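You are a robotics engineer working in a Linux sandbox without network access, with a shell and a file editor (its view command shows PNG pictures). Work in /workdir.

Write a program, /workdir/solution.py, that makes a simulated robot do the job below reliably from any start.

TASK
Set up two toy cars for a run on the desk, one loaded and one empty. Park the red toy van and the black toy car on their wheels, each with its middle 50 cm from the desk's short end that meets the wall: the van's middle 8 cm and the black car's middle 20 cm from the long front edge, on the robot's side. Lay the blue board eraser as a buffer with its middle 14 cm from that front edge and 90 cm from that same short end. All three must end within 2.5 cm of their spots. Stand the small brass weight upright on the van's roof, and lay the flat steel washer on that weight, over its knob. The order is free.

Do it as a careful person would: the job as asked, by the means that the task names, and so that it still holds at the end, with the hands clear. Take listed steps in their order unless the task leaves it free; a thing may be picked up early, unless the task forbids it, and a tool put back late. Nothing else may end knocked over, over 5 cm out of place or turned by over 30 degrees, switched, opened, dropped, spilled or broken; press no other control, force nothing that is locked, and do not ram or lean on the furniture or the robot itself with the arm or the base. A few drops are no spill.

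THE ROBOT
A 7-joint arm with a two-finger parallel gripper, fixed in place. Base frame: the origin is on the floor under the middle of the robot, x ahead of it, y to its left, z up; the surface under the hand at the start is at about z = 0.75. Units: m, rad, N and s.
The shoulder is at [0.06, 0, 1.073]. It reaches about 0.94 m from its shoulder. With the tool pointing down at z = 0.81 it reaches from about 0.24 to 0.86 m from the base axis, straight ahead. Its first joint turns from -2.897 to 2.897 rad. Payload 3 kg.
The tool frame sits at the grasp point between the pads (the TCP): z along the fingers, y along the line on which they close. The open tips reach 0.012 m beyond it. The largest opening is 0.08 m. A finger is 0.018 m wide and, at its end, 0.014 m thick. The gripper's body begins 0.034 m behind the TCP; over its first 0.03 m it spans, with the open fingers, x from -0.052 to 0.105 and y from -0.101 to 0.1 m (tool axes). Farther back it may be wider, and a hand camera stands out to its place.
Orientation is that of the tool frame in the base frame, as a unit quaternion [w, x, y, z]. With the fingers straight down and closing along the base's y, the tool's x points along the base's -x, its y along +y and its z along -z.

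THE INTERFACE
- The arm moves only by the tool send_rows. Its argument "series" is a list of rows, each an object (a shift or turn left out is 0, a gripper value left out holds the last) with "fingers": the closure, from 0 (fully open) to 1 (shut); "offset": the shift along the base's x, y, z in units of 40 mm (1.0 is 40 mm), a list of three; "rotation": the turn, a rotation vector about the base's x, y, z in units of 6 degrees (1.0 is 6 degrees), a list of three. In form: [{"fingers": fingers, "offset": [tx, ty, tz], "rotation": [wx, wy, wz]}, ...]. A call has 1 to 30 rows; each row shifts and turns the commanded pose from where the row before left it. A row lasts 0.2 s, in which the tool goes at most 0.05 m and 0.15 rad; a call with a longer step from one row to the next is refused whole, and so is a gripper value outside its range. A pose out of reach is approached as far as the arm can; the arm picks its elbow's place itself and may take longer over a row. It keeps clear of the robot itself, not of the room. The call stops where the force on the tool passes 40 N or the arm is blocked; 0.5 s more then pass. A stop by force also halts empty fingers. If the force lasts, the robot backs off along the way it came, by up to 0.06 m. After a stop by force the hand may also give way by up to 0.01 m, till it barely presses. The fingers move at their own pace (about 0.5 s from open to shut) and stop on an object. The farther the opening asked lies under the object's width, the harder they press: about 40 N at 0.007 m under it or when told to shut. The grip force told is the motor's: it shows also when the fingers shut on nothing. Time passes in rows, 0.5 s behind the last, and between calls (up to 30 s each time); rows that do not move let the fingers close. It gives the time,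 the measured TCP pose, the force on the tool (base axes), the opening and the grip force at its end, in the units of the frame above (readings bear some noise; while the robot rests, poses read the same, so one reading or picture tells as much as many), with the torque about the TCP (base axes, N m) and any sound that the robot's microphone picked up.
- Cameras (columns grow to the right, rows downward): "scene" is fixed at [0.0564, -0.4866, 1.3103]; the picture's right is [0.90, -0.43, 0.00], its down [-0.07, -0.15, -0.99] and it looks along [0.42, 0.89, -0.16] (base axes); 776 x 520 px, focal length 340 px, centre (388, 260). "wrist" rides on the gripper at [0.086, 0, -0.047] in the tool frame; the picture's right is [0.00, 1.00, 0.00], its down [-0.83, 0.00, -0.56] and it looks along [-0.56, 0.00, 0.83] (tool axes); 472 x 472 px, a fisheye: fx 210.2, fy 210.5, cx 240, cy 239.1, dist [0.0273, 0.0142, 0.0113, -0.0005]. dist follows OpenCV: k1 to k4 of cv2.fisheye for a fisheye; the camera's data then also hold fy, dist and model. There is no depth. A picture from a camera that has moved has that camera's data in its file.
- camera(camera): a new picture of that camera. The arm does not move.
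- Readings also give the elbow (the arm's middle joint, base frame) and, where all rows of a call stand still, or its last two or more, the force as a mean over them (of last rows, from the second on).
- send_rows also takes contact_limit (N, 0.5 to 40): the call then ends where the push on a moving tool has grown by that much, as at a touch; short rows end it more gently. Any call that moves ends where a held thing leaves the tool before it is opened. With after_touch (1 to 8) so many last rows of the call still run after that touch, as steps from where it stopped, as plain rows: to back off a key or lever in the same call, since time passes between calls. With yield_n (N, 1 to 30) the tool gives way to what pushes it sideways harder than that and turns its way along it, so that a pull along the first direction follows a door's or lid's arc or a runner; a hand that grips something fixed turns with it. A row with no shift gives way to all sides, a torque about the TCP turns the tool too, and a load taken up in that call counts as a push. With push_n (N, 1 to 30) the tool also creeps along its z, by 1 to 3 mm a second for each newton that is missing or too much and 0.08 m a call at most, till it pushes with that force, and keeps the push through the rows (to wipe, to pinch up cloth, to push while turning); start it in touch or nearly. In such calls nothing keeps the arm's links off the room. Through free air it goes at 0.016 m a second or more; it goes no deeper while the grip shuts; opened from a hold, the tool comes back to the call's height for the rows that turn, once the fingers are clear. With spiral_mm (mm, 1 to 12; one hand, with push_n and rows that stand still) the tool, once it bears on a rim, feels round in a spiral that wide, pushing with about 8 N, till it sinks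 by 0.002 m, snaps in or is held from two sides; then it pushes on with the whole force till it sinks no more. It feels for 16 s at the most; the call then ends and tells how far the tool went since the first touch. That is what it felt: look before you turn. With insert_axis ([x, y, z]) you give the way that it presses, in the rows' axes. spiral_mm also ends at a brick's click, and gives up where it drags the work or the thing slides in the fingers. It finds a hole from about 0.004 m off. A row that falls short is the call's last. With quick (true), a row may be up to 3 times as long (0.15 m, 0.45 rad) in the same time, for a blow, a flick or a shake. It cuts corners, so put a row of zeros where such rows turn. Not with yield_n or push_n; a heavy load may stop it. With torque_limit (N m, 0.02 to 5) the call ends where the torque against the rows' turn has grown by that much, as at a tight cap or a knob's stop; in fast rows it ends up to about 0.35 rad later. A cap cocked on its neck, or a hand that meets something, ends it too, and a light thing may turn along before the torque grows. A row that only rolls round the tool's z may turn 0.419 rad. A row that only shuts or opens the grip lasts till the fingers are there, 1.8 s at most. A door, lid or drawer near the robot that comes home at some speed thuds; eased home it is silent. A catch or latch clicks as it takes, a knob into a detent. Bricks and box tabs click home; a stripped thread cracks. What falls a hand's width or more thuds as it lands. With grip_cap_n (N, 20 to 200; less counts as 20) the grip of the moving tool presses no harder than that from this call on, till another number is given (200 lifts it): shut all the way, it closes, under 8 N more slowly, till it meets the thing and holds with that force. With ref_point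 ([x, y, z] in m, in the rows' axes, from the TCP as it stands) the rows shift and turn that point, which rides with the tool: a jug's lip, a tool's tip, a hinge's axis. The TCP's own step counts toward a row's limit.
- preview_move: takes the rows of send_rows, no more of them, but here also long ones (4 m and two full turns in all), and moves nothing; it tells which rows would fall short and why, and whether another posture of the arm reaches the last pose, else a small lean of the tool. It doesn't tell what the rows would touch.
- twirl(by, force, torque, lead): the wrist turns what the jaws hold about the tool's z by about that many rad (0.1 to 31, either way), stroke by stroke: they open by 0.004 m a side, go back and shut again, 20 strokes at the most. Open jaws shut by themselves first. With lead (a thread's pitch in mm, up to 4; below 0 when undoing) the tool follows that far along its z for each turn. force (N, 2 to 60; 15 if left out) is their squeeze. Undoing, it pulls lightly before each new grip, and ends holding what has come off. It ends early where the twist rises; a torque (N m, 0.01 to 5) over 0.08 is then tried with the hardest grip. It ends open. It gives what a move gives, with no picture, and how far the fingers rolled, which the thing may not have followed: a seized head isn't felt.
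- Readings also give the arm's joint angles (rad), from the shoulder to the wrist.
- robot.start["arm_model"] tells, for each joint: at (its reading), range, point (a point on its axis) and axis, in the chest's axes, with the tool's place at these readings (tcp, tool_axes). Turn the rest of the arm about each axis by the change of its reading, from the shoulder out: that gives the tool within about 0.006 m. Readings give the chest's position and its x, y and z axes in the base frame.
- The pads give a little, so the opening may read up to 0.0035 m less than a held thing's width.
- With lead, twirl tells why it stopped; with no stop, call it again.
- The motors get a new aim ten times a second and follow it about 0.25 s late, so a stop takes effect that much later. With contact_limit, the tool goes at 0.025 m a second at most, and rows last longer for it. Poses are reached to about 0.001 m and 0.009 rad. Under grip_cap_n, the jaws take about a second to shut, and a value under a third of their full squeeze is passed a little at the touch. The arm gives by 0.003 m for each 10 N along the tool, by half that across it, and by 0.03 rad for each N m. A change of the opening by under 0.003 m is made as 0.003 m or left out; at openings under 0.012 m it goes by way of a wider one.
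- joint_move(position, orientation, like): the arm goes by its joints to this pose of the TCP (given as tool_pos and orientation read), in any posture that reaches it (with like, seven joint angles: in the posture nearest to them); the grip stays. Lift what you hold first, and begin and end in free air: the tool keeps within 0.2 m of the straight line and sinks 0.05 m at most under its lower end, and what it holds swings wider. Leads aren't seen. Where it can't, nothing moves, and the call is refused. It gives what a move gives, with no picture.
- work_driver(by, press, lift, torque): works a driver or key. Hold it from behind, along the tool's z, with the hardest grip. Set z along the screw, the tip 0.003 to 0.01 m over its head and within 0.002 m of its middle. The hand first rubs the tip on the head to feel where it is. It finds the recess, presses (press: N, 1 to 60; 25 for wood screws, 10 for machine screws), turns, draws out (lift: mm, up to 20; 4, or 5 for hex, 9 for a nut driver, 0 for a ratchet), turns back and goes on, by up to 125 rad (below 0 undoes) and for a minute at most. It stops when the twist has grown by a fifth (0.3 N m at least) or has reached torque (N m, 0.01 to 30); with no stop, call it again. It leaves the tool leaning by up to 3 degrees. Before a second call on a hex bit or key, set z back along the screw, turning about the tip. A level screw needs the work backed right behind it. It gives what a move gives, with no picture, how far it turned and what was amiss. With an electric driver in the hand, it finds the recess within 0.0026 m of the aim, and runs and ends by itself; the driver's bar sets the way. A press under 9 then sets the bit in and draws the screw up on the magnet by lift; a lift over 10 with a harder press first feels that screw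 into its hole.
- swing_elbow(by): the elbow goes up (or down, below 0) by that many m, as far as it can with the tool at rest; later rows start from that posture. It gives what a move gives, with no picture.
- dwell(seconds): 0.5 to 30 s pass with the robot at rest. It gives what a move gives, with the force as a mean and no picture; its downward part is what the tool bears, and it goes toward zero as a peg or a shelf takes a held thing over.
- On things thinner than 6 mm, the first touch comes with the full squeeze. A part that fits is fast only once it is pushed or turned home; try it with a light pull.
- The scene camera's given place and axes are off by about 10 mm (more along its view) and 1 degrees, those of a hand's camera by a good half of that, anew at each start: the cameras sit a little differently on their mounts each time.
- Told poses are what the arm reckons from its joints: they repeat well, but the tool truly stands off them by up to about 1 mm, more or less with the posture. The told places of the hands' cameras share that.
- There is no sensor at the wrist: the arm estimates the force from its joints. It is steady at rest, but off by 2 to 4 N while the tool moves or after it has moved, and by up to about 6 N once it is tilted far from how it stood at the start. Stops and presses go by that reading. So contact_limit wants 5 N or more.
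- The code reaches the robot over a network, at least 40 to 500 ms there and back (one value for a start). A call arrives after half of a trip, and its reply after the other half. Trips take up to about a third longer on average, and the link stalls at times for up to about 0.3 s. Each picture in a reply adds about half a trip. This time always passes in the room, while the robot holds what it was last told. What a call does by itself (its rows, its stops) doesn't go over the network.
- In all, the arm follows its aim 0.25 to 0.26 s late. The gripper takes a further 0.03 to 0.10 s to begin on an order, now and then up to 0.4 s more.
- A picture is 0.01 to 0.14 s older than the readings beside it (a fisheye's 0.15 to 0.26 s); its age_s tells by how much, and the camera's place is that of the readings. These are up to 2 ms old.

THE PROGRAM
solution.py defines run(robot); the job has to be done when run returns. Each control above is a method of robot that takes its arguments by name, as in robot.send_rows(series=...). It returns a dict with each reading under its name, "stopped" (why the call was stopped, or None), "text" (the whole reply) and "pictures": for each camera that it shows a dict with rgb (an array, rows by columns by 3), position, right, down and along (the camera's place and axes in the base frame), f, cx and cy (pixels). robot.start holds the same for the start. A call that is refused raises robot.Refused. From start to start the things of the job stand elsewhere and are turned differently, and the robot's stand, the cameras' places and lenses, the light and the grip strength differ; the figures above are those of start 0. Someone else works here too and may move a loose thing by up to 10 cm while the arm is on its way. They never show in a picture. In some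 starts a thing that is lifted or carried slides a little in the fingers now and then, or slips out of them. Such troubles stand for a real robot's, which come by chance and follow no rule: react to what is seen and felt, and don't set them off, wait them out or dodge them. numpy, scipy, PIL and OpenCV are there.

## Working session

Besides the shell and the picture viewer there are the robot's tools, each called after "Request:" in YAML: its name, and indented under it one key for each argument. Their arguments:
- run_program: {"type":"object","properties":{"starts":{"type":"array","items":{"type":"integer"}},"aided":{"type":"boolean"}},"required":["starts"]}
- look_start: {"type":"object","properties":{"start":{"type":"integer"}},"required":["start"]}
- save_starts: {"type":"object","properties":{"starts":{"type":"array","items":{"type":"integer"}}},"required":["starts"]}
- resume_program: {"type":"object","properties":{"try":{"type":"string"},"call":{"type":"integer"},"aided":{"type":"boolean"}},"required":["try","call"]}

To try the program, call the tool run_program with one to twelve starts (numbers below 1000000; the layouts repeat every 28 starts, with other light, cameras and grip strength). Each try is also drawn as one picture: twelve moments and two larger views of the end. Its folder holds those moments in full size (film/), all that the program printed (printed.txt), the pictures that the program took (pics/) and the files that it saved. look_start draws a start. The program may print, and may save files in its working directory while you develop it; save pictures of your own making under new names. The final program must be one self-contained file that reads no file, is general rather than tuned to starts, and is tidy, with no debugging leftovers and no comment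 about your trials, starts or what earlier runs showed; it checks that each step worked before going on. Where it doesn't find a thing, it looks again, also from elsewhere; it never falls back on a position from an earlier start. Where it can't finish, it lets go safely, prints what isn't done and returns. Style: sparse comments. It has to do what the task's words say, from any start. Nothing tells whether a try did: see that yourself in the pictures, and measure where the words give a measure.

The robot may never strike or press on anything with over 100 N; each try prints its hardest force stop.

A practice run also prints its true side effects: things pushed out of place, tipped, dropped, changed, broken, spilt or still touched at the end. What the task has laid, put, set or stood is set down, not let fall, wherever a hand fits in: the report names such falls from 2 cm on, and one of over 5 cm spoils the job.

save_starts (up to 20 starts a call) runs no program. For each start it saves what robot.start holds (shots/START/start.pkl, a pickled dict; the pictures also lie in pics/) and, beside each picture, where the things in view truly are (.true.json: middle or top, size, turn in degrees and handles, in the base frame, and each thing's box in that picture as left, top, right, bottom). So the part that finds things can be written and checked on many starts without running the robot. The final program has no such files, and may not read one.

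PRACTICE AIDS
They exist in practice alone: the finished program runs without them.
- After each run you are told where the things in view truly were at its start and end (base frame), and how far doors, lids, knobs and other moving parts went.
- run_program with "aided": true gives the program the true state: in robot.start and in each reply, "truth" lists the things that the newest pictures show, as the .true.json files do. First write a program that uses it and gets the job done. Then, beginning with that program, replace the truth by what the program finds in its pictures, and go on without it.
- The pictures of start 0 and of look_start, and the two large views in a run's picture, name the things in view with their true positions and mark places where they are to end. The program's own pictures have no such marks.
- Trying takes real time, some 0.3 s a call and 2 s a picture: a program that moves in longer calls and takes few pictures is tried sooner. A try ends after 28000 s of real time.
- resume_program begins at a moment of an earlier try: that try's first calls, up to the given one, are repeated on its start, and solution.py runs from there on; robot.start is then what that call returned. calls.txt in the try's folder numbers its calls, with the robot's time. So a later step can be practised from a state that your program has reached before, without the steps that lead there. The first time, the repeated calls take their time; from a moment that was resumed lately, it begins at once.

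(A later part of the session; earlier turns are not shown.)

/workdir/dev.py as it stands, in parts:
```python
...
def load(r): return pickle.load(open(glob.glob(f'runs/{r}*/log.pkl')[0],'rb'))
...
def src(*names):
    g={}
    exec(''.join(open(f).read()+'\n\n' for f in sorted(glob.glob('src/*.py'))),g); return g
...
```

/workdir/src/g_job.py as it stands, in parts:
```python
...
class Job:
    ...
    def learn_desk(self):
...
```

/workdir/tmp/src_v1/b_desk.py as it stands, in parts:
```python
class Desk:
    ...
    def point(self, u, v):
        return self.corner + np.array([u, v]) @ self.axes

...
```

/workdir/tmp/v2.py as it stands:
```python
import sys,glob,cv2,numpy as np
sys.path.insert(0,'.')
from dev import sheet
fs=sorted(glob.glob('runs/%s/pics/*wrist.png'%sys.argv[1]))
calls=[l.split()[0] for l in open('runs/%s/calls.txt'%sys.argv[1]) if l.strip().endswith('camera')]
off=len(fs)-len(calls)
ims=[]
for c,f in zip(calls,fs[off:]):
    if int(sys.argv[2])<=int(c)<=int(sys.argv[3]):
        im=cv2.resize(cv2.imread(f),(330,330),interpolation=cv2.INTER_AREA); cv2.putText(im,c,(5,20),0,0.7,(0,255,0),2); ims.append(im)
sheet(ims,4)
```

View /workdir/tmp/w.png

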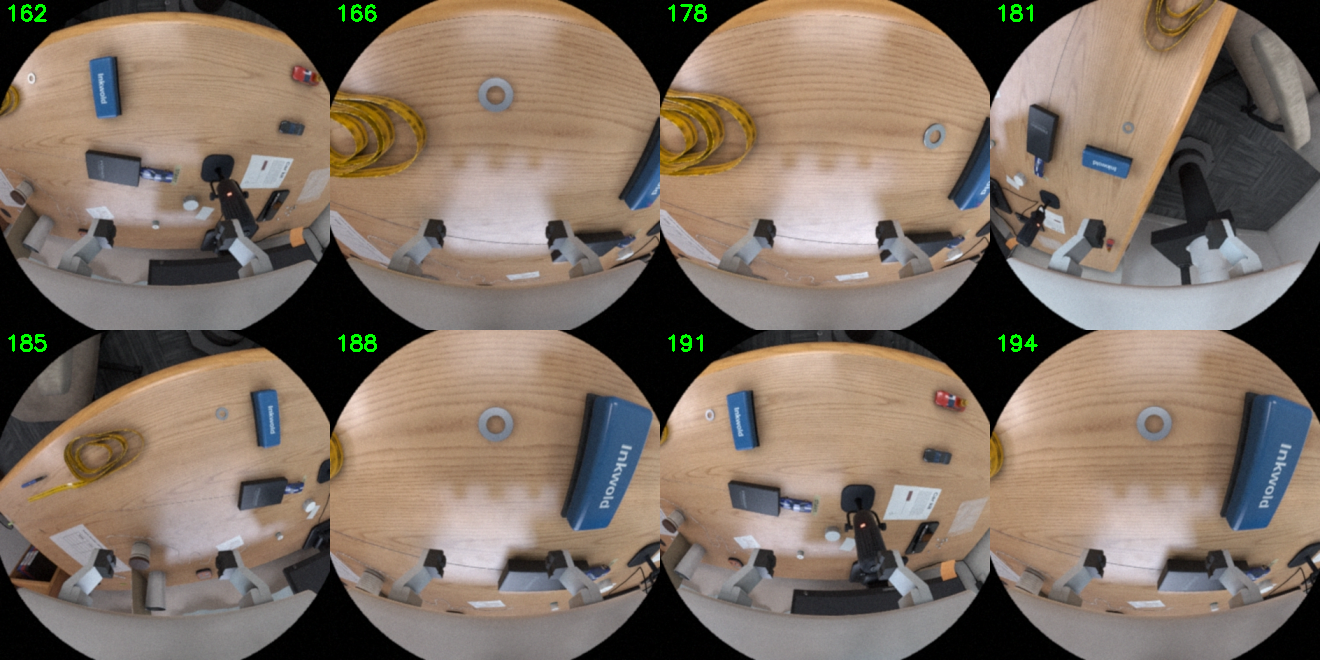

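Request:
run_program:
  starts: [2804,5605,8407,11208,14009,16811,19612,22413,25214]

```text
start 2804: the program ran to its end; ended at 617 s after 273 calls; force stops 0; side effects: none; picture: runs/026_start2804/film.png
truly, at the start (base frame, m): red toy van middle [0.629, 0.224, 0.764], turned 45.0 degrees; oak desk middle [0.752, 0.349, 0.375], turned 45.0 degrees; black toy car middle [0.792, 0.318, 0.762], turned -17.0 degrees; board eraser middle [0.521, 0.325, 0.764], turned 45.0 degrees; twenty gram weight middle [0.407, 0.301, 0.758], turned -59.0 degrees; washer middle [0.607, 0.016, 0.751], turned 22.0 degrees; soft measuring tape middle [0.811, -0.097, 0.757], its own corners [[0.785, -0.118, 0.751], [1.014, -0.302, 0.75], [1.026, -0.292, 0.75], [0.785, -0.118, 0.767]], 57% lying open
truly, at the end (base frame, m): red toy van middle [0.252, 0.426, 0.764], turned -46.0 degrees; oak desk middle [0.752, 0.349, 0.375], turned 45.0 degrees; black toy car middle [0.336, 0.512, 0.762], turned -46.0 degrees; board eraser middle [0.575, 0.186, 0.764], turned 45.0 degrees; twenty gram weight middle [0.241, 0.433, 0.782], turned -58.0 degrees; washer middle [0.239, 0.433, 0.785], turned 24.0 degrees; microphone head middle [0.54, 0.476, 0.87], turned to -0.0 degrees (shut 0.0, open 35.0); kit leaflet middle [0.443, 0.598, 0.751], its own corners [[0.453, 0.508, 0.75], [0.531, 0.578, 0.751], [0.432, 0.688, 0.75], [0.354, 0.618, 0.75]], 100% lying open; desk microphone middle [0.54, 0.476, 0.8], turned 45.0 degrees; phone home key middle [0.433, 0.716, 0.761], slid to -0.0 (shut 0.0, open 0.002); open bead bag middle [0.3, 0.818, 0.759]; top right desk drawer middle [0.472, 0.408, 0.614], slid to 0.0 (shut 0.0, open 0.4); pen middle [0.489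, 0.746, 0.765], turned 48.0 degrees
truly, parts that move: microphone head turns from 0 (shut) to 35 (open) degrees: -0 at the start, -0 to -0 on the way, -0 at the end; top left desk drawer slides from 0 (shut) to 400 (open) mm: 0 at the start, 0 to 0 on the way, 0 at the end; phone home key slides from 0 (shut) to 2 (open) mm: -0 at the start, -0 to -0 on the way, -0 at the end; monitor screen turns from 0 (shut) to 15 (open) degrees: -0 at the start, -0 to -0 on the way, -0 at the end; top right desk drawer slides from 0 (shut) to 400 (open) mm: 0 at the start, 0 to 0 on the way, 0 at the end; blue car rear right wheel turns from 0 (shut) to 360 (open) degrees: 2.1 at the start, 2.1 to 5.4 on the way, 5.4 at the end; red van rear left wheel turns from 0 (shut) to 360 (open) degrees: 0 at the start, -0.8 to 0 on the way, -0.8 at the end; red van front left wheel turns from 0 (shut) to 360 (open) degrees: 0 at the start, -1.6 to 0 on the way, -1.3 at the end
Done.

start 5605: the program ran to its end; ended at 484 s after 221 calls; force stops 0; side effects: none; picture: runs/026_start5605/film.png
truly, at the start (base frame, m): red toy van middle [0.643, 0.223, 0.764], turned 45.0 degrees; oak desk middle [0.752, 0.349, 0.375], turned 45.0 degrees; black toy car middle [0.792, 0.318, 0.762], turned -17.0 degrees; board eraser middle [0.383, 0.423, 0.764], turned 45.0 degrees; twenty gram weight middle [0.523, 0.393, 0.758], turned -150.0 degrees; washer middle [0.647, 0.005, 0.751], turned -27.0 degrees; microphone mute key middle [0.54, 0.476, 0.925], slid to -0.0 (shut 0.0, open 0.002); microphone head middle [0.54, 0.476, 0.87], turned to -0.0 degrees (shut 0.0, open 35.0); kit leaflet middle [0.443, 0.598, 0.751], its own corners [[0.453, 0.508, 0.75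], [0.531, 0.578, 0.751], [0.432, 0.688, 0.75], [0.354, 0.618, 0.75]], 100% lying open
truly, at the end (base frame, m): red toy van middle [0.25, 0.43, 0.764], turned -46.0 degrees; oak desk middle [0.752, 0.349, 0.375], turned 45.0 degrees; black toy car middle [0.335, 0.516, 0.762], turned -46.0 degrees; board eraser middle [0.575, 0.189, 0.764], turned 45.0 degrees; twenty gram weight middle [0.241, 0.438, 0.782], turned -180.0 degrees; washer middle [0.24, 0.437, 0.785], turned -28.0 degrees; microphone mute key middle [0.54, 0.476, 0.925], slid to -0.0 (shut 0.0, open 0.002); microphone head middle [0.54, 0.476, 0.87], turned to -0.0 degrees (shut 0.0, open 35.0); kit leaflet middle [0.443, 0.598, 0.751], its own corners [[0.453, 0.508, 0.75], [0.531, 0.578, 0.751], [0.432, 0.688, 0.75], [0.354, 0.618, 0.75]], 100% lying open; desk microphone middle [0.54, 0.476, 0.8], turned 45.0 degrees; open bead bag middle [0.3, 0.818, 0.759]; top right desk drawer middle [0.472, 0.408, 0.614], slid to 0.0 (shut 0.0, open 0.4); pen middle [0.489, 0.746, 0.765], turned 48.0 degrees
truly, parts that move: microphone mute key slides from 0 (shut) to 2 (open) mm: -0 at the start, -0 to -0 on the way, -0 at the end; microphone head turns from 0 (shut) to 35 (open) degrees: -0 at the start, -0 to -0 on the way, -0 at the end; top left desk drawer slides from 0 (shut) to 400 (open) mm: 0 at the start, 0 to 0 on the way, 0 at the end; phone home key slides from 0 (shut) to 2 (open) mm: -0 at the start, -0 to -0 on the way, -0 at the end; monitor screen turns from 0 (shut) to 15 (open) degrees: -0 at the start, -0 to -0 on the way, -0 at the end; top right desk drawer slides from 0 (shut) to 400 (open) mm: 0 at the start, 0 to 0 on the way, 0 at the end; red van rear left wheel turns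 from 0 (shut) to 360 (open) degrees: 0 at the start, 0 to 0.6 on the way, 0.6 at the end; red van front left wheel turns from 0 (shut) to 360 (open) degrees: 0 at the start, -1 to 0 on the way, -0.8 at the end
Done.

start 8407: the program ran to its end; ended at 442 s after 220 calls; force stops 0; side effects: none; picture: runs/026_start8407/film.png
truly, at the start (base frame, m): red toy van middle [0.541, 0.091, 0.764], turned 45.0 degrees; oak desk middle [0.717, 0.313, 0.375], turned 45.0 degrees; black toy car middle [0.757, 0.283, 0.762], turned -17.0 degrees; board eraser middle [0.373, 0.215, 0.764], turned 45.0 degrees; twenty gram weight middle [0.441, 0.29, 0.758], turned -151.0 degrees; washer middle [0.566, 0.027, 0.751], turned 159.0 degrees; microphone mute key middle [0.504, 0.44, 0.925], slid to -0.0 (shut 0.0, open 0.002); microphone head middle [0.504, 0.44, 0.87], turned to -0.0 degrees (shut 0.0, open 35.0); desk microphone middle [0.504, 0.44, 0.8], turned 45.0 degrees; blue toy car middle [0.614, 0.349, 0.762], turned -56.0 degrees; portable drive middle [0.671, 0.265, 0.761], turned 124.0 degrees; white bottle cap middle [0.619, 0.477, 0.76], turned 45.0 degrees; kit leaflet middle [0.407, 0.563, 0.751], its own corners [[0.418, 0.473, 0.75], [0.496, 0.543, 0.751], [0.397, 0.653, 0.75], [0.319, 0.583, 0.75]], 100% lying open; top right desk drawer middle [0.437, 0.373, 0.614], slid to 0.0 (shut 0.0, open 0.4); microphone cord middle [0.582, 0.574, 0.781]; paper scrap middle [0.627, 0.556, 0.751], its own corners [[0.609, 0.526, 0.751], [0.663, 0.551, 0.751], [0.646, 0.587, 0.751], [0.592, 0.562, 0.75]], 100% lying open
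truly, at the end (base frame, m): red toy van middle [0.212, 0.398, 0.764], turned -45.0 degrees; oak desk middle [0.717, 0.313, 0.375], turned 45.0 degrees; black toy car middle [0.299, 0.481, 0.762], turned -45.0 degrees; board eraser middle [0.539, 0.157, 0.764], turned 45.0 degrees; twenty gram weight middle [0.203, 0.406, 0.782], turned -145.0 degrees; washer middle [0.202, 0.406, 0.785], turned 158.0 degrees; microphone head middle [0.504, 0.44, 0.87], turned to -0.0 degrees (shut 0.0, open 35.0); kit leaflet middle [0.407, 0.563, 0.751], its own corners [[0.418, 0.473, 0.75], [0.496, 0.543, 0.751], [0.397, 0.653, 0.75], [0.319, 0.583, 0.75]], 100% lying open; desk microphone middle [0.504, 0.44, 0.8], turned 45.0 degrees; phone home key middle [0.398, 0.68, 0.761], slid to -0.0 (shut 0.0, open 0.002); open bead bag middle [0.265, 0.782, 0.759]; top right desk drawer middle [0.437, 0.373, 0.614], slid to 0.0 (shut 0.0, open 0.4); pen middle [0.453, 0.711, 0.765], turned 48.0 degrees; top left desk drawer middle [0.13, 0.68, 0.614], slid to 0.0 (shut 0.0, open 0.4)
truly, parts that move: microphone mute key slides from 0 (shut) to 2 (open) mm: -0 at the start, -0 to -0 on the way, -0 at the end; microphone head turns from 0 (shut) to 35 (open) degrees: -0 at the start, -0 to -0 on the way, -0 at the end; top right desk drawer slides from 0 (shut) to 400 (open) mm: 0 at the start, 0 to 0 on the way, 0 at the end; phone home key slides from 0 (shut) to 2 (open) mm: -0 at the start, -0 to -0 on the way, -0 at the end; top left desk drawer slides from 0 (shut) to 400 (open) mm: 0 at the start, 0 to 0 on the way, 0 at the end; monitor screen turns from 0 (shut) to 15 (open) degrees: -0 at the start, -0 to -0 on the way, -0 at the end; red van front left wheel turns from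 0 (shut) to 360 (open) degrees: 0 at the start, 0 to 2.9 on the way, 2.6 at the end; red van rear left wheel turns from 0 (shut) to 360 (open) degrees: 0 at the start, -0.2 to 0.1 on the way, -0.2 at the end
Done.

start 11208: the program ran to its end; ended at 486 s after 211 calls; force stops 0; side effects: none; picture: runs/026_start11208/film.png
truly, at the start (base frame, m): red toy van middle [0.513, 0.179, 0.764], turned 45.0 degrees; oak desk middle [0.717, 0.384, 0.375], turned 45.0 degrees; black toy car middle [0.757, 0.353, 0.762], turned -17.0 degrees; board eraser middle [0.307, 0.443, 0.764], turned 45.0 degrees; twenty gram weight middle [0.606, 0.1, 0.758], turned 114.0 degrees; washer middle [0.626, 0.077, 0.751], turned -137.0 degrees; microphone head middle [0.504, 0.511, 0.87], turned to -0.0 degrees (shut 0.0, open 35.0); kit leaflet middle [0.407, 0.633, 0.751], its own corners [[0.418, 0.543, 0.75], [0.496, 0.614, 0.751], [0.397, 0.724, 0.75], [0.319, 0.653, 0.75]], 100% lying open; desk microphone middle [0.504, 0.511, 0.8], turned 45.0 degrees; top right desk drawer middle [0.437, 0.444, 0.614], slid to 0.0 (shut 0.0, open 0.4); pen middle [0.453, 0.781, 0.765], turned 48.0 degrees; microphone cord middle [0.582, 0.645, 0.781]; blue toy car middle [0.614, 0.42, 0.762], turned -56.0 degrees; open bead bag middle [0.265, 0.853, 0.759]; white bottle cap middle [0.619, 0.548, 0.76], turned 45.0 degrees; mobile phone middle [0.444, 0.798, 0.755], turned 45.0 degrees
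truly, at the end (base frame, m): red toy van middle [0.213, 0.467, 0.764], turned -46.0 degrees; oak desk middle [0.717, 0.384, 0.375], turned 45.0 degrees; black toy car middle [0.298, 0.554, 0.762], turned -45.0 degrees; board eraser middle [0.536, 0.227, 0.764], turned 45.0 degrees; twenty gram weight middle [0.204, 0.477, 0.782], turned -157.0 degrees; washer middle [0.203, 0.478, 0.785], turned -143.0 degrees; microphone head middle [0.504, 0.511, 0.87], turned to -0.0 degrees (shut 0.0, open 35.0); kit leaflet middle [0.407, 0.633, 0.751], its own corners [[0.418, 0.543, 0.75], [0.496, 0.614, 0.751], [0.397, 0.724, 0.75], [0.319, 0.653, 0.75]], 100% lying open; desk microphone middle [0.504, 0.511, 0.8], turned 45.0 degrees; phone home key middle [0.398, 0.751, 0.761], slid to -0.0 (shut 0.0, open 0.002); open bead bag middle [0.265, 0.853, 0.759]; pen middle [0.453, 0.781, 0.765], turned 48.0 degrees; top right desk drawer middle [0.437, 0.444, 0.614], slid to 0.0 (shut 0.0, open 0.4); top left desk drawer middle [0.13, 0.751, 0.614], slid to 0.0 (shut 0.0, open 0.4)
truly, parts that move: microphone head turns from 0 (shut) to 35 (open) degrees: -0 at the start, -0 to -0 on the way, -0 at the end; top right desk drawer slides from 0 (shut) to 400 (open) mm: 0 at the start, 0 to 0 on the way, 0 at the end; top left desk drawer slides from 0 (shut) to 400 (open) mm: 0 at the start, 0 to 0 on the way, 0 at the end; phone home key slides from 0 (shut) to 2 (open) mm: -0 at the start, -0 to -0 on the way, -0 at the end; monitor screen turns from 0 (shut) to 15 (open) degrees: -0 at the start, -0 to -0 on the way, -0 at the end; microphone mute key slides from 0 (shut) to 2 (open) mm: -0 at the start, -0 to -0 on the way, -0 at the end; red van front left wheel turns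 from 0 (shut) to 360 (open) degrees: 0 at the start, 0 to 18.1 on the way, 18 at the end; red van rear left wheel turns from 0 (shut) to 360 (open) degrees: 0 at the start, 0 to 18.1 on the way, 18.1 at the end
Done.

start 14009: the program ran to its end; ended at 479 s after 237 calls; force stops 0; side effects: none; picture: runs/026_start14009/film.png
truly, at the start (base frame, m): red toy van middle [0.569, 0.17, 0.764], turned 45.0 degrees; oak desk middle [0.787, 0.384, 0.375], turned 45.0 degrees; black toy car middle [0.827, 0.353, 0.762], turned -17.0 degrees; board eraser middle [0.484, 0.351, 0.764], turned 45.0 degrees; twenty gram weight middle [0.409, 0.361, 0.758], turned 116.0 degrees; washer middle [0.497, 0.242, 0.751], turned 117.0 degrees; soft measuring tape middle [0.847, -0.062, 0.757], its own corners [[0.821, -0.083, 0.751], [1.049, -0.266, 0.75], [1.062, -0.257, 0.75], [0.82, -0.083, 0.767]], 57% lying open
truly, at the end (base frame, m): red toy van middle [0.284, 0.466, 0.764], turned -46.0 degrees; oak desk middle [0.787, 0.384, 0.375], turned 45.0 degrees; black toy car middle [0.371, 0.551, 0.762], turned -45.0 degrees; board eraser middle [0.609, 0.225, 0.764], turned 45.0 degrees; twenty gram weight middle [0.275, 0.476, 0.782], turned 115.0 degrees; washer middle [0.275, 0.476, 0.785], turned 115.0 degrees; black car front right wheel middle [0.38, 0.527, 0.756], turned to -2.4 degrees (shut 0.0, open 360.0); microphone mute key middle [0.575, 0.511, 0.925], slid to -0.0 (shut 0.0, open 0.002); microphone head middle [0.575, 0.511, 0.87], turned to -0.0 degrees (shut 0.0, open 35.0); kit leaflet middle [0.478, 0.633, 0.751], its own corners [[0.489, 0.543, 0.75], [0.567, 0.614, 0.751], [0.468, 0.724, 0.75], [0.39, 0.653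, 0.75]], 100% lying open; desk microphone middle [0.575, 0.511, 0.8], turned 45.0 degrees; phone home key middle [0.468, 0.751, 0.761], slid to -0.0 (shut 0.0, open 0.002); open bead bag middle [0.335, 0.853, 0.759]; top right desk drawer middle [0.508, 0.444, 0.614], slid to 0.0 (shut 0.0, open 0.4); pen middle [0.524, 0.781, 0.765], turned 48.0 degrees
truly, parts that move: microphone mute key slides from 0 (shut) to 2 (open) mm: -0 at the start, -0 to -0 on the way, -0 at the end; microphone head turns from 0 (shut) to 35 (open) degrees: -0 at the start, -0 to -0 on the way, -0 at the end; phone home key slides from 0 (shut) to 2 (open) mm: -0 at the start, -0 to -0 on the way, -0 at the end; top left desk drawer slides from 0 (shut) to 400 (open) mm: 0 at the start, 0 to 0 on the way, 0 at the end; top right desk drawer slides from 0 (shut) to 400 (open) mm: 0 at the start, 0 to 0 on the way, 0 at the end; red van front left wheel turns from 0 (shut) to 360 (open) degrees: 0 at the start, -3764.1 to 0 on the way, -3764.1 at the end; red van rear left wheel turns from 0 (shut) to 360 (open) degrees: 0 at the start, -4019.5 to 0 on the way, -4019.5 at the end; monitor power key slides from 0 (shut) to 2 (open) mm: -0 at the start, -0 to -0 on the way, -0 at the end
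Done.

start 16811: the program ran to its end; ended at 917 s after 533 calls; force stops 0; side effects: none; picture: runs/026_start16811/film.png
truly, at the start (base frame, m): red toy van middle [0.599, 0.153, 0.764], turned 45.0 degrees; oak desk middle [0.787, 0.384, 0.375], turned 45.0 degrees; black toy car middle [0.827, 0.353, 0.762], turned -17.0 degrees; board eraser middle [0.403, 0.379, 0.764], turned 45.0 degrees; twenty gram weight middle [0.414, 0.266, 0.758], turned -94.0 degrees; washer middle [0.637, 0.061, 0.751], turned -157.0 degrees; microphone head middle [0.575, 0.511, 0.87], turned to -0.0 degrees (shut 0.0, open 35.0); kit leaflet middle [0.478, 0.633, 0.751], its own corners [[0.489, 0.543, 0.75], [0.567, 0.614, 0.751], [0.468, 0.724, 0.75], [0.39, 0.653, 0.75]], 100% lying open
truly, at the end (base frame, m): red toy van middle [0.271, 0.451, 0.764], turned -42.0 degrees; oak desk middle [0.787, 0.384, 0.375], turned 45.0 degrees; black toy car middle [0.827, 0.353, 0.762], turned -17.0 degrees; board eraser middle [0.603, 0.221, 0.764], turned 47.0 degrees; twenty gram weight middle [0.261, 0.457, 0.782], turned -92.0 degrees; washer middle [0.261, 0.459, 0.785], turned -157.0 degrees; microphone head middle [0.575, 0.511, 0.87], turned to -0.0 degrees (shut 0.0, open 35.0); kit leaflet middle [0.478, 0.633, 0.751], its own corners [[0.489, 0.543, 0.75], [0.567, 0.614, 0.751], [0.468, 0.724, 0.75], [0.39, 0.653, 0.75]], 100% lying open; desk microphone middle [0.575, 0.511, 0.8], turned 45.0 degrees; phone home key middle [0.468, 0.751, 0.761], slid to -0.0 (shut 0.0, open 0.002); top right desk drawer middle [0.508, 0.444, 0.614], slid to 0.0 (shut 0.0, open 0.4); open bead bag middle [0.335, 0.853, 0.759]
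truly, parts that move: microphone head turns from 0 (shut) to 35 (open) degrees: -0 at the start, -0 to -0 on the way, -0 at the end; top left desk drawer slides from 0 (shut) to 400 (open) mm: 0 at the start, 0 to 0 on the way, 0 at the end; top right desk drawer slides from 0 (shut) to 400 (open) mm: 0 at the start, 0 to 0 on the way, 0 at the end; phone home key slides from 0 (shut) to 2 (open) mm: -0 at the start, -0 to -0 on the way, -0 at the end; red van rear left wheel turns from 0 (shut) to 360 (open) degrees: 0 at the start, -106.7 to 0 on the way, -106.7 at the end; red van front left wheel turns from 0 (shut) to 360 (open) degrees: 0 at the start, -26 to 0 on the way, -26 at the end; microphone mute key slides from 0 (shut) to 2 (open) mm: -0 at the start, -0 to -0 on the way, -0 at the end; monitor power key slides from 0 (shut) to 2 (open) mm: -0 at the start, -0 to -0 on the way, -0 at the end
black car: the black car could not be made out
black car: the arm does not get there
black car: the arm does not get there
black car: the arm does not get there
black car: the arm does not get there
black car: the arm does not get there
black car: the arm does not get there
black car: the arm does not get there
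black car: the arm does not get there
black car: the arm does not get there
Not done: black car

start 19612: the program ran to its end; ended at 569 s after 276 calls; force stops 0; side effects: none; picture: runs/026_start19612/film.png
truly, at the start (base frame, m): red toy van middle [0.655, 0.235, 0.764], turned 45.0 degrees; oak desk middle [0.787, 0.384, 0.375], turned 45.0 degrees; black toy car middle [0.827, 0.354, 0.762], turned -17.0 degrees; board eraser middle [0.455, 0.317, 0.764], turned 45.0 degrees; twenty gram weight middle [0.61, 0.426, 0.758], turned 77.0 degrees; washer middle [0.574, 0.141, 0.751], turned 51.0 degrees; microphone mute key middle [0.575, 0.511, 0.925], slid to -0.0 (shut 0.0, open 0.002); microphone head middle [0.575, 0.511, 0.87], turned to -0.0 degrees (shut 0.0, open 35.0); desk microphone middle [0.575, 0.511, 0.8], turned 45.0 degrees; kit leaflet middle [0.478, 0.634, 0.751], its own corners [[0.489, 0.543, 0.75], [0.567, 0.614, 0.751], [0.467, 0.724, 0.75], [0.389, 0.653, 0.75]], 100% lying open; top right desk drawer middle [0.508, 0.444, 0.614], slid to 0.0 (shut 0.0, open 0.4); blue toy car middle [0.684, 0.42, 0.762], turned -56.0 degrees
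truly, at the end (base frame, m): red toy van middle [0.282, 0.468, 0.764], turned -46.0 degrees; oak desk middle [0.787, 0.384, 0.375], turned 45.0 degrees; black toy car middle [0.369, 0.551, 0.762], turned -45.0 degrees; board eraser middle [0.608, 0.225, 0.764], turned 45.0 degrees; twenty gram weight middle [0.272, 0.474, 0.782], turned 46.0 degrees; washer middle [0.271, 0.474, 0.785], turned 53.0 degrees; black car front right wheel middle [0.378, 0.527, 0.756], turned to 309.6 degrees (shut 0.0, open 360.0); microphone head middle [0.575, 0.511, 0.87], turned to -0.0 degrees (shut 0.0, open 35.0); kit leaflet middle [0.478, 0.634, 0.751], its own corners [[0.489, 0.543, 0.75], [0.567, 0.614, 0.751], [0.467, 0.724, 0.75], [0.389, 0.653, 0.75]], 100% lying open; desk microphone middle [0.575, 0.511, 0.8], turned 45.0 degrees; phone home key middle [0.468, 0.751, 0.761], slid to -0.0 (shut 0.0, open 0.002); open bead bag middle [0.335, 0.853, 0.759]; top right desk drawer middle [0.508, 0.444, 0.614], slid to 0.0 (shut 0.0, open 0.4); pen middle [0.524, 0.781, 0.765], turned 48.0 degrees
truly, parts that move: microphone mute key slides from 0 (shut) to 2 (open) mm: -0 at the start, -0 to -0 on the way, -0 at the end; microphone head turns from 0 (shut) to 35 (open) degrees: -0 at the start, -0 to -0 on the way, -0 at the end; top right desk drawer slides from 0 (shut) to 400 (open) mm: 0 at the start, 0 to 0 on the way, 0 at the end; top left desk drawer slides from 0 (shut) to 400 (open) mm: 0 at the start, 0 to 0 on the way, 0 at the end; phone home key slides from 0 (shut) to 2 (open) mm: -0 at the start, -0 to -0 on the way, -0 at the end; monitor screen turns from 0 (shut) to 15 (open) degrees: -0 at the start, -0 to -0 on the way, -0 at the end; red van rear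 left wheel turns from 0 (shut) to 360 (open) degrees: 0 at the start, -18.5 to 0 on the way, -18.5 at the end; red van front left wheel turns from 0 (shut) to 360 (open) degrees: 0 at the start, -17.4 to 0 on the way, -17.4 at the end
black car: it slipped from the fingers
Done.

start 22413: the program ran to its end; ended at 537 s after 256 calls; force stops 0; side effects: none; picture: runs/026_start22413/film.png
truly, at the start (base frame, m): red toy van middle [0.595, 0.165, 0.764], turned 45.0 degrees; oak desk middle [0.717, 0.313, 0.375], turned 45.0 degrees; black toy car middle [0.757, 0.283, 0.762], turned -17.0 degrees; board eraser middle [0.415, 0.159, 0.764], turned 45.0 degrees; twenty gram weight middle [0.269, 0.258, 0.758], turned -44.0 degrees; washer middle [0.636, 0.015, 0.751], turned 65.0 degrees; microphone head middle [0.504, 0.44, 0.87], turned to -0.0 degrees (shut 0.0, open 35.0); desk microphone middle [0.504, 0.44, 0.8], turned 45.0 degrees; blue toy car middle [0.614, 0.349, 0.762], turned -56.0 degrees; kit leaflet middle [0.407, 0.563, 0.751], its own corners [[0.418, 0.473, 0.75], [0.496, 0.543, 0.751], [0.397, 0.653, 0.75], [0.319, 0.583, 0.75]], 100% lying open; white bottle cap middle [0.619, 0.477, 0.76], turned 45.0 degrees; microphone cord middle [0.582, 0.574, 0.781]; portable drive middle [0.671, 0.265, 0.761], turned 124.0 degrees; paper scrap middle [0.627, 0.556, 0.751], its own corners [[0.609, 0.526, 0.751], [0.663, 0.551, 0.751], [0.646, 0.587, 0.751], [0.592, 0.562, 0.75]], 100% lying open; top right desk drawer middle [0.437, 0.373, 0.614], slid to 0.0 (shut 0.0, open 0.4); phone home key middle [0.398, 0.68, 0.761], slid to -0.0 (shut 0.0, open 0.002)
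truly, at the end (base frame, m): red toy van middle [0.212, 0.396, 0.764], turned -45.0 degrees; oak desk middle [0.717, 0.313, 0.375], turned 45.0 degrees; black toy car middle [0.298, 0.48, 0.762], turned -45.0 degrees; board eraser middle [0.538, 0.155, 0.764], turned 45.0 degrees; twenty gram weight middle [0.201, 0.403, 0.782], turned 137.0 degrees; washer middle [0.2, 0.403, 0.785], turned 63.0 degrees; microphone head middle [0.504, 0.44, 0.87], turned to -0.0 degrees (shut 0.0, open 35.0); kit leaflet middle [0.407, 0.563, 0.751], its own corners [[0.418, 0.473, 0.75], [0.496, 0.543, 0.751], [0.397, 0.653, 0.75], [0.319, 0.583, 0.75]], 100% lying open; desk microphone middle [0.504, 0.44, 0.8], turned 45.0 degrees; phone home key middle [0.398, 0.68, 0.761], slid to -0.0 (shut 0.0, open 0.002); open bead bag middle [0.265, 0.782, 0.759]; top right desk drawer middle [0.437, 0.373, 0.614], slid to 0.0 (shut 0.0, open 0.4); pen middle [0.453, 0.711, 0.765], turned 48.0 degrees
truly, parts that move: microphone head turns from 0 (shut) to 35 (open) degrees: -0 at the start, -0 to -0 on the way, -0 at the end; top right desk drawer slides from 0 (shut) to 400 (open) mm: 0 at the start, 0 to 0 on the way, 0 at the end; phone home key slides from 0 (shut) to 2 (open) mm: -0 at the start, -0 to -0 on the way, -0 at the end; top left desk drawer slides from 0 (shut) to 400 (open) mm: 0 at the start, 0 to 0 on the way, 0 at the end; monitor screen turns from 0 (shut) to 15 (open) degrees: -0 at the start, -0 to -0 on the way, -0 at the end; microphone mute key slides from 0 (shut) to 2 (open) mm: -0 at the start, -0 to -0 on the way, -0 at the end; red van rear left wheel turns from 0 (shut) to 360 (open) degrees: 0 at the start, -5.7 to 0 on the way, -2.5 at the end;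 red van front left wheel turns from 0 (shut) to 360 (open) degrees: 0 at the start, -2.9 to 0.5 on the way, 0.5 at the end
black car: it slipped from the fingers
washer: it slipped from the fingers
Done.

start 25214: the program ran to its end; ended at 536 s after 239 calls; force stops 0; side effects: none; picture: runs/026_start25214/film.png
truly, at the start (base frame, m): red toy van middle [0.633, 0.224, 0.764], turned 45.0 degrees; oak desk middle [0.752, 0.349, 0.375], turned 45.0 degrees; black toy car middle [0.792, 0.318, 0.762], turned -17.0 degrees; board eraser middle [0.387, 0.421, 0.764], turned 45.0 degrees; twenty gram weight middle [0.402, 0.368, 0.758], turned 74.0 degrees; washer middle [0.724, -0.115, 0.751], turned 107.0 degrees; portable drive middle [0.707, 0.3, 0.761], turned 124.0 degrees; blue toy car middle [0.649, 0.384, 0.762], turned -56.0 degrees; soft measuring tape middle [0.811, -0.097, 0.757], its own corners [[0.785, -0.118, 0.751], [1.014, -0.302, 0.75], [1.026, -0.292, 0.75], [0.785, -0.118, 0.767]], 57% lying open; microphone head middle [0.54, 0.476, 0.87], turned to -0.0 degrees (shut 0.0, open 35.0)
truly, at the end (base frame, m): red toy van middle [0.247, 0.434, 0.764], turned -46.0 degrees; oak desk middle [0.752, 0.349, 0.375], turned 45.0 degrees; black toy car middle [0.334, 0.517, 0.762], turned -45.0 degrees; board eraser middle [0.573, 0.192, 0.764], turned 45.0 degrees; twenty gram weight middle [0.237, 0.442, 0.782], turned 74.0 degrees; washer middle [0.237, 0.441, 0.785], turned 123.0 degrees; microphone head middle [0.54, 0.476, 0.87], turned to -0.0 degrees (shut 0.0, open 35.0); kit leaflet middle [0.443, 0.598, 0.751], its own corners [[0.453, 0.508, 0.75], [0.531, 0.578, 0.751], [0.432, 0.688, 0.75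], [0.354, 0.618, 0.75]], 100% lying open; desk microphone middle [0.54, 0.476, 0.8], turned 45.0 degrees; phone home key middle [0.433, 0.716, 0.761], slid to -0.0 (shut 0.0, open 0.002); open bead bag middle [0.3, 0.818, 0.759]; top right desk drawer middle [0.472, 0.408, 0.614], slid to 0.0 (shut 0.0, open 0.4); pen middle [0.489, 0.746, 0.765], turned 48.0 degrees
truly, parts that move: microphone head turns from 0 (shut) to 35 (open) degrees: -0 at the start, -0 to -0 on the way, -0 at the end; top left desk drawer slides from 0 (shut) to 400 (open) mm: 0 at the start, 0 to 0 on the way, 0 at the end; phone home key slides from 0 (shut) to 2 (open) mm: -0 at the start, -0 to -0 on the way, -0 at the end; monitor screen turns from 0 (shut) to 15 (open) degrees: -0 at the start, -0 to -0 on the way, -0 at the end; top right desk drawer slides from 0 (shut) to 400 (open) mm: 0 at the start, 0 to 0 on the way, 0 at the end; microphone mute key slides from 0 (shut) to 2 (open) mm: -0 at the start, -0 to -0 on the way, -0 at the end; red van rear left wheel turns from 0 (shut) to 360 (open) degrees: 0 at the start, -25.7 to 0 on the way, -25.7 at the end; red van front left wheel turns from 0 (shut) to 360 (open) degrees: 0 at the start, -24.9 to 0 on the way, -24.9 at the end
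Done.
```

```bash
cd /workdir && python tmp/v2.py 026_start16811 0 62; grep -c . runs/026_start16811/calls.txt; ls runs/026_start16811/pics | head -8; cat runs/026_start16811/pics/$(ls runs/026_start16811/pics | grep wrist.json | sed -n 2p)
```

```text
533
000_scene.json
000_scene.png
000_wrist.json
000_wrist.png
004_wrist.json
004_wrist.png
007_wrist.json
007_wrist.png
{"position": [0.2107, 0.4603, 1.0221], "right": [-0.6672, -0.7449, -0.0014], "down": [-0.6182, 0.5526, 0.5591], "along": [-0.4158, 0.3739, -0.8291], "f": 210.2, "cx": 240.0, "cy": 239.1, "fy": 210.5, "dist": [0.0273, 0.0142, 0.0113, -0.0005], "model": "fisheye", "age_s": 0.249}
```

View /workdir/tmp/w.png

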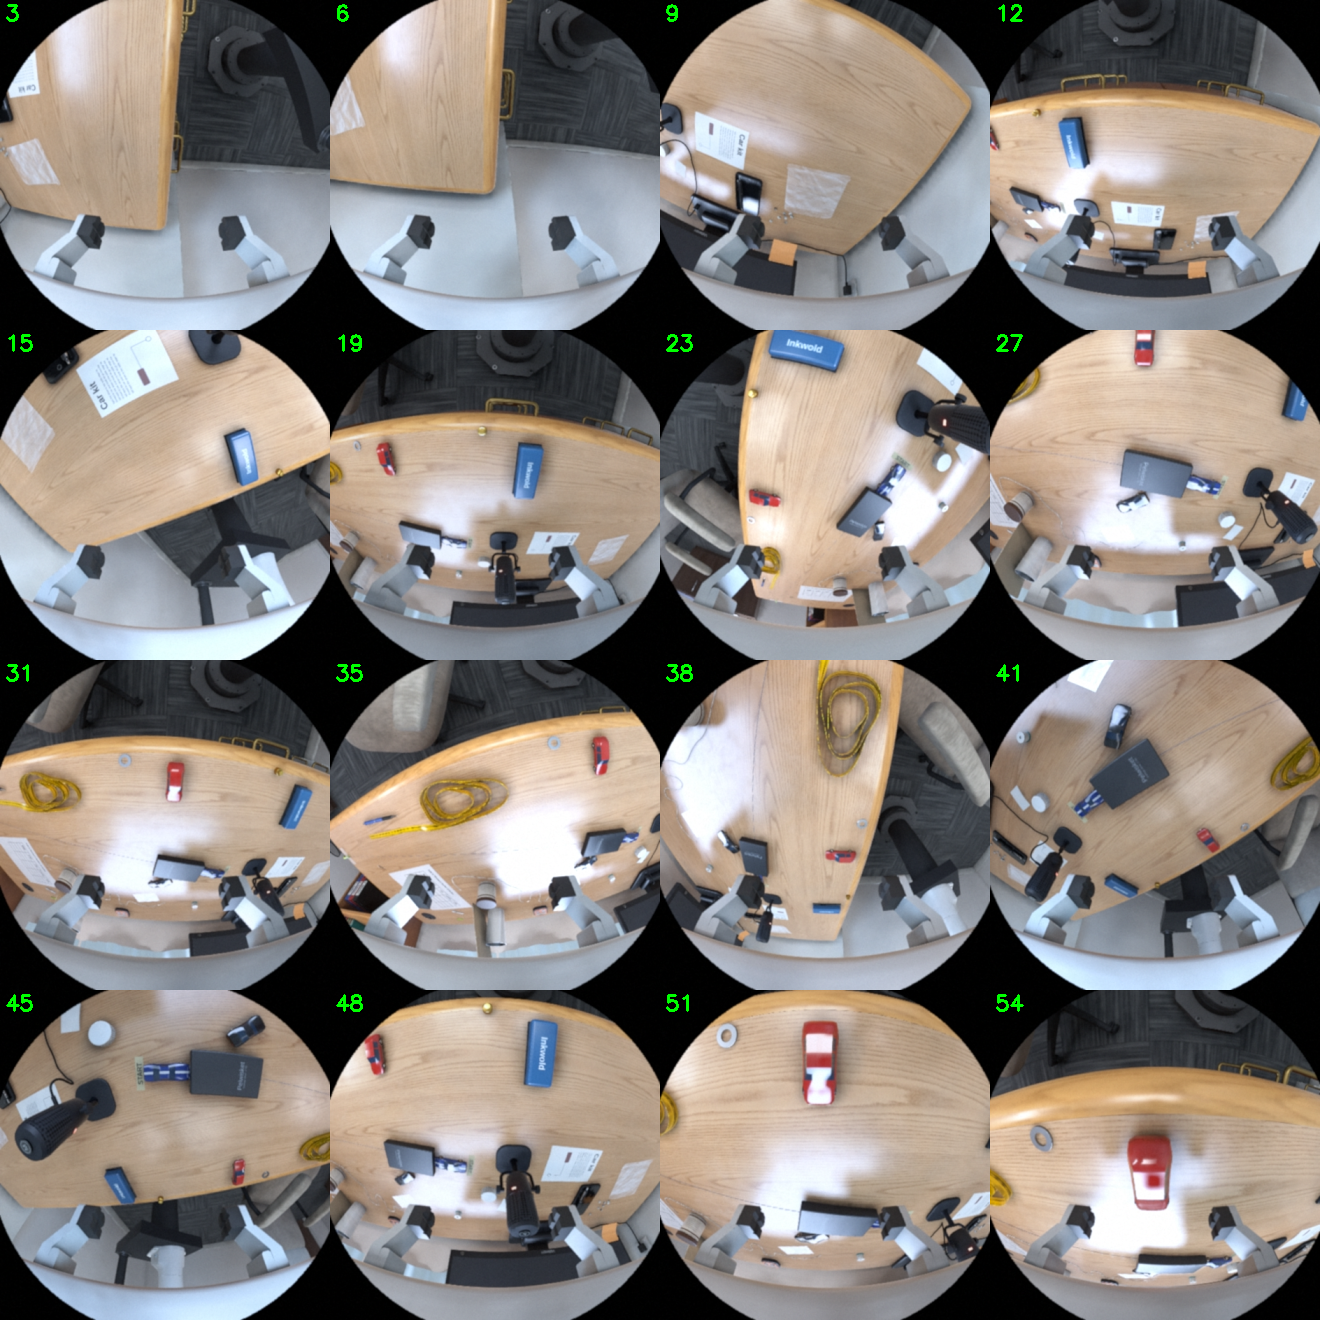

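```bash
cd /workdir && cat >> dev.py <<'E'
import json
def cleanrun(S,r):
    "pictures of a run without the dev hook: list of (call, picture, reading)"
    from scipy.spatial.transform import Rotation
    fs=sorted(glob.glob('runs/%s/pics/*wrist.png'%r),key=lambda f:int(os.path.basename(f).split('_')[0]))
    calls=[0]+[int(l.split()[0]) for l in open('runs/%s/calls.txt'%r) if l.strip().endswith('camera')]
    M=np.array([[0,1,0],[-0.829,0,-0.5592],[-0.5592,0,0.829]]).T
    out=[]
    for c,f in zip(calls,fs):
        p=json.load(open(f[:-3]+'json')); p={k:np.array(v) if isinstance(v,list) else v for k,v in p.items()}; p['rgb']=cv2.imread(f)[:,:,::-1]
        R=Rotation.from_matrix(np.array([p['right'],p['down'],p['along']]).T@M.T)
        out.append((c,p,dict(tool_pos=p['position']-R.apply(S['LENS']),orientation=np.roll(R.as_quat(),1),gripper_width=0.08)))
    return out
def replay(S,r,n_end=None):
    "a Job after learn_desk, fed with the pictures of a run"
    P=cleanrun(S,r); job=S['Job'].__new__(S['Job']); job.things={}; job.done=set(); job.room=None; mount=np.zeros(6); it=iter(P[1:])
    mk=lambda e: S['View'](e[1],e[2],mount,np.zeros(3))
    class A: pass
    job.arm=A(); job.arm.place=P[0][2]['tool_pos']; job.arm.robot=A(); job.arm.robot.start={'pictures':{'wrist':None}}; job.arm.look=lambda p=None: mk(P[0])
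    job.seen=[]
    def over(*a): job.seen.append(mk(next(it))); return job.seen[-1]
    job.overlook=over; job.learn_desk(); job.P=P; job.mk=mk; job.mount=mount
    return job
E
cat > tmp/v3.py <<'E'
import sys; sys.path.insert(0,'.')
from dev import *
S=src(); np.set_printoptions(precision=4)
job=replay(S,'026_start16811')
print(job.mount, job.desk.corner, job.desk.yaw, 'van goal', job.desk.point(0.5,0.08), job.desk.point(0.9,0.14))
for n,t in job.things.items(): print(n,t.place,t.yaw,t.score)
E
python tmp/v3.py; python tmp/v2.py 026_start16811 60 215
```

```text
[ 0.0049  0.0007  0.0068 -0.0024  0.0032  0.0015] [-0.1483  0.7389] -43.35 van goal [0.2702 0.4538] [0.6023 0.2228]
red van [0.5972 0.1534 0.762 ] 46.650000000000276 0.4901143014431
eraser [0.4039 0.3798 0.764 ] 46.650000000000276 0.5333669185638428
brass weight [0.4129 0.2669 0.7583] -43.349999999999724 0.5002864003181458
washer [0.6352 0.0625 0.7512] -43.349999999999724 0.5119554996490479
```

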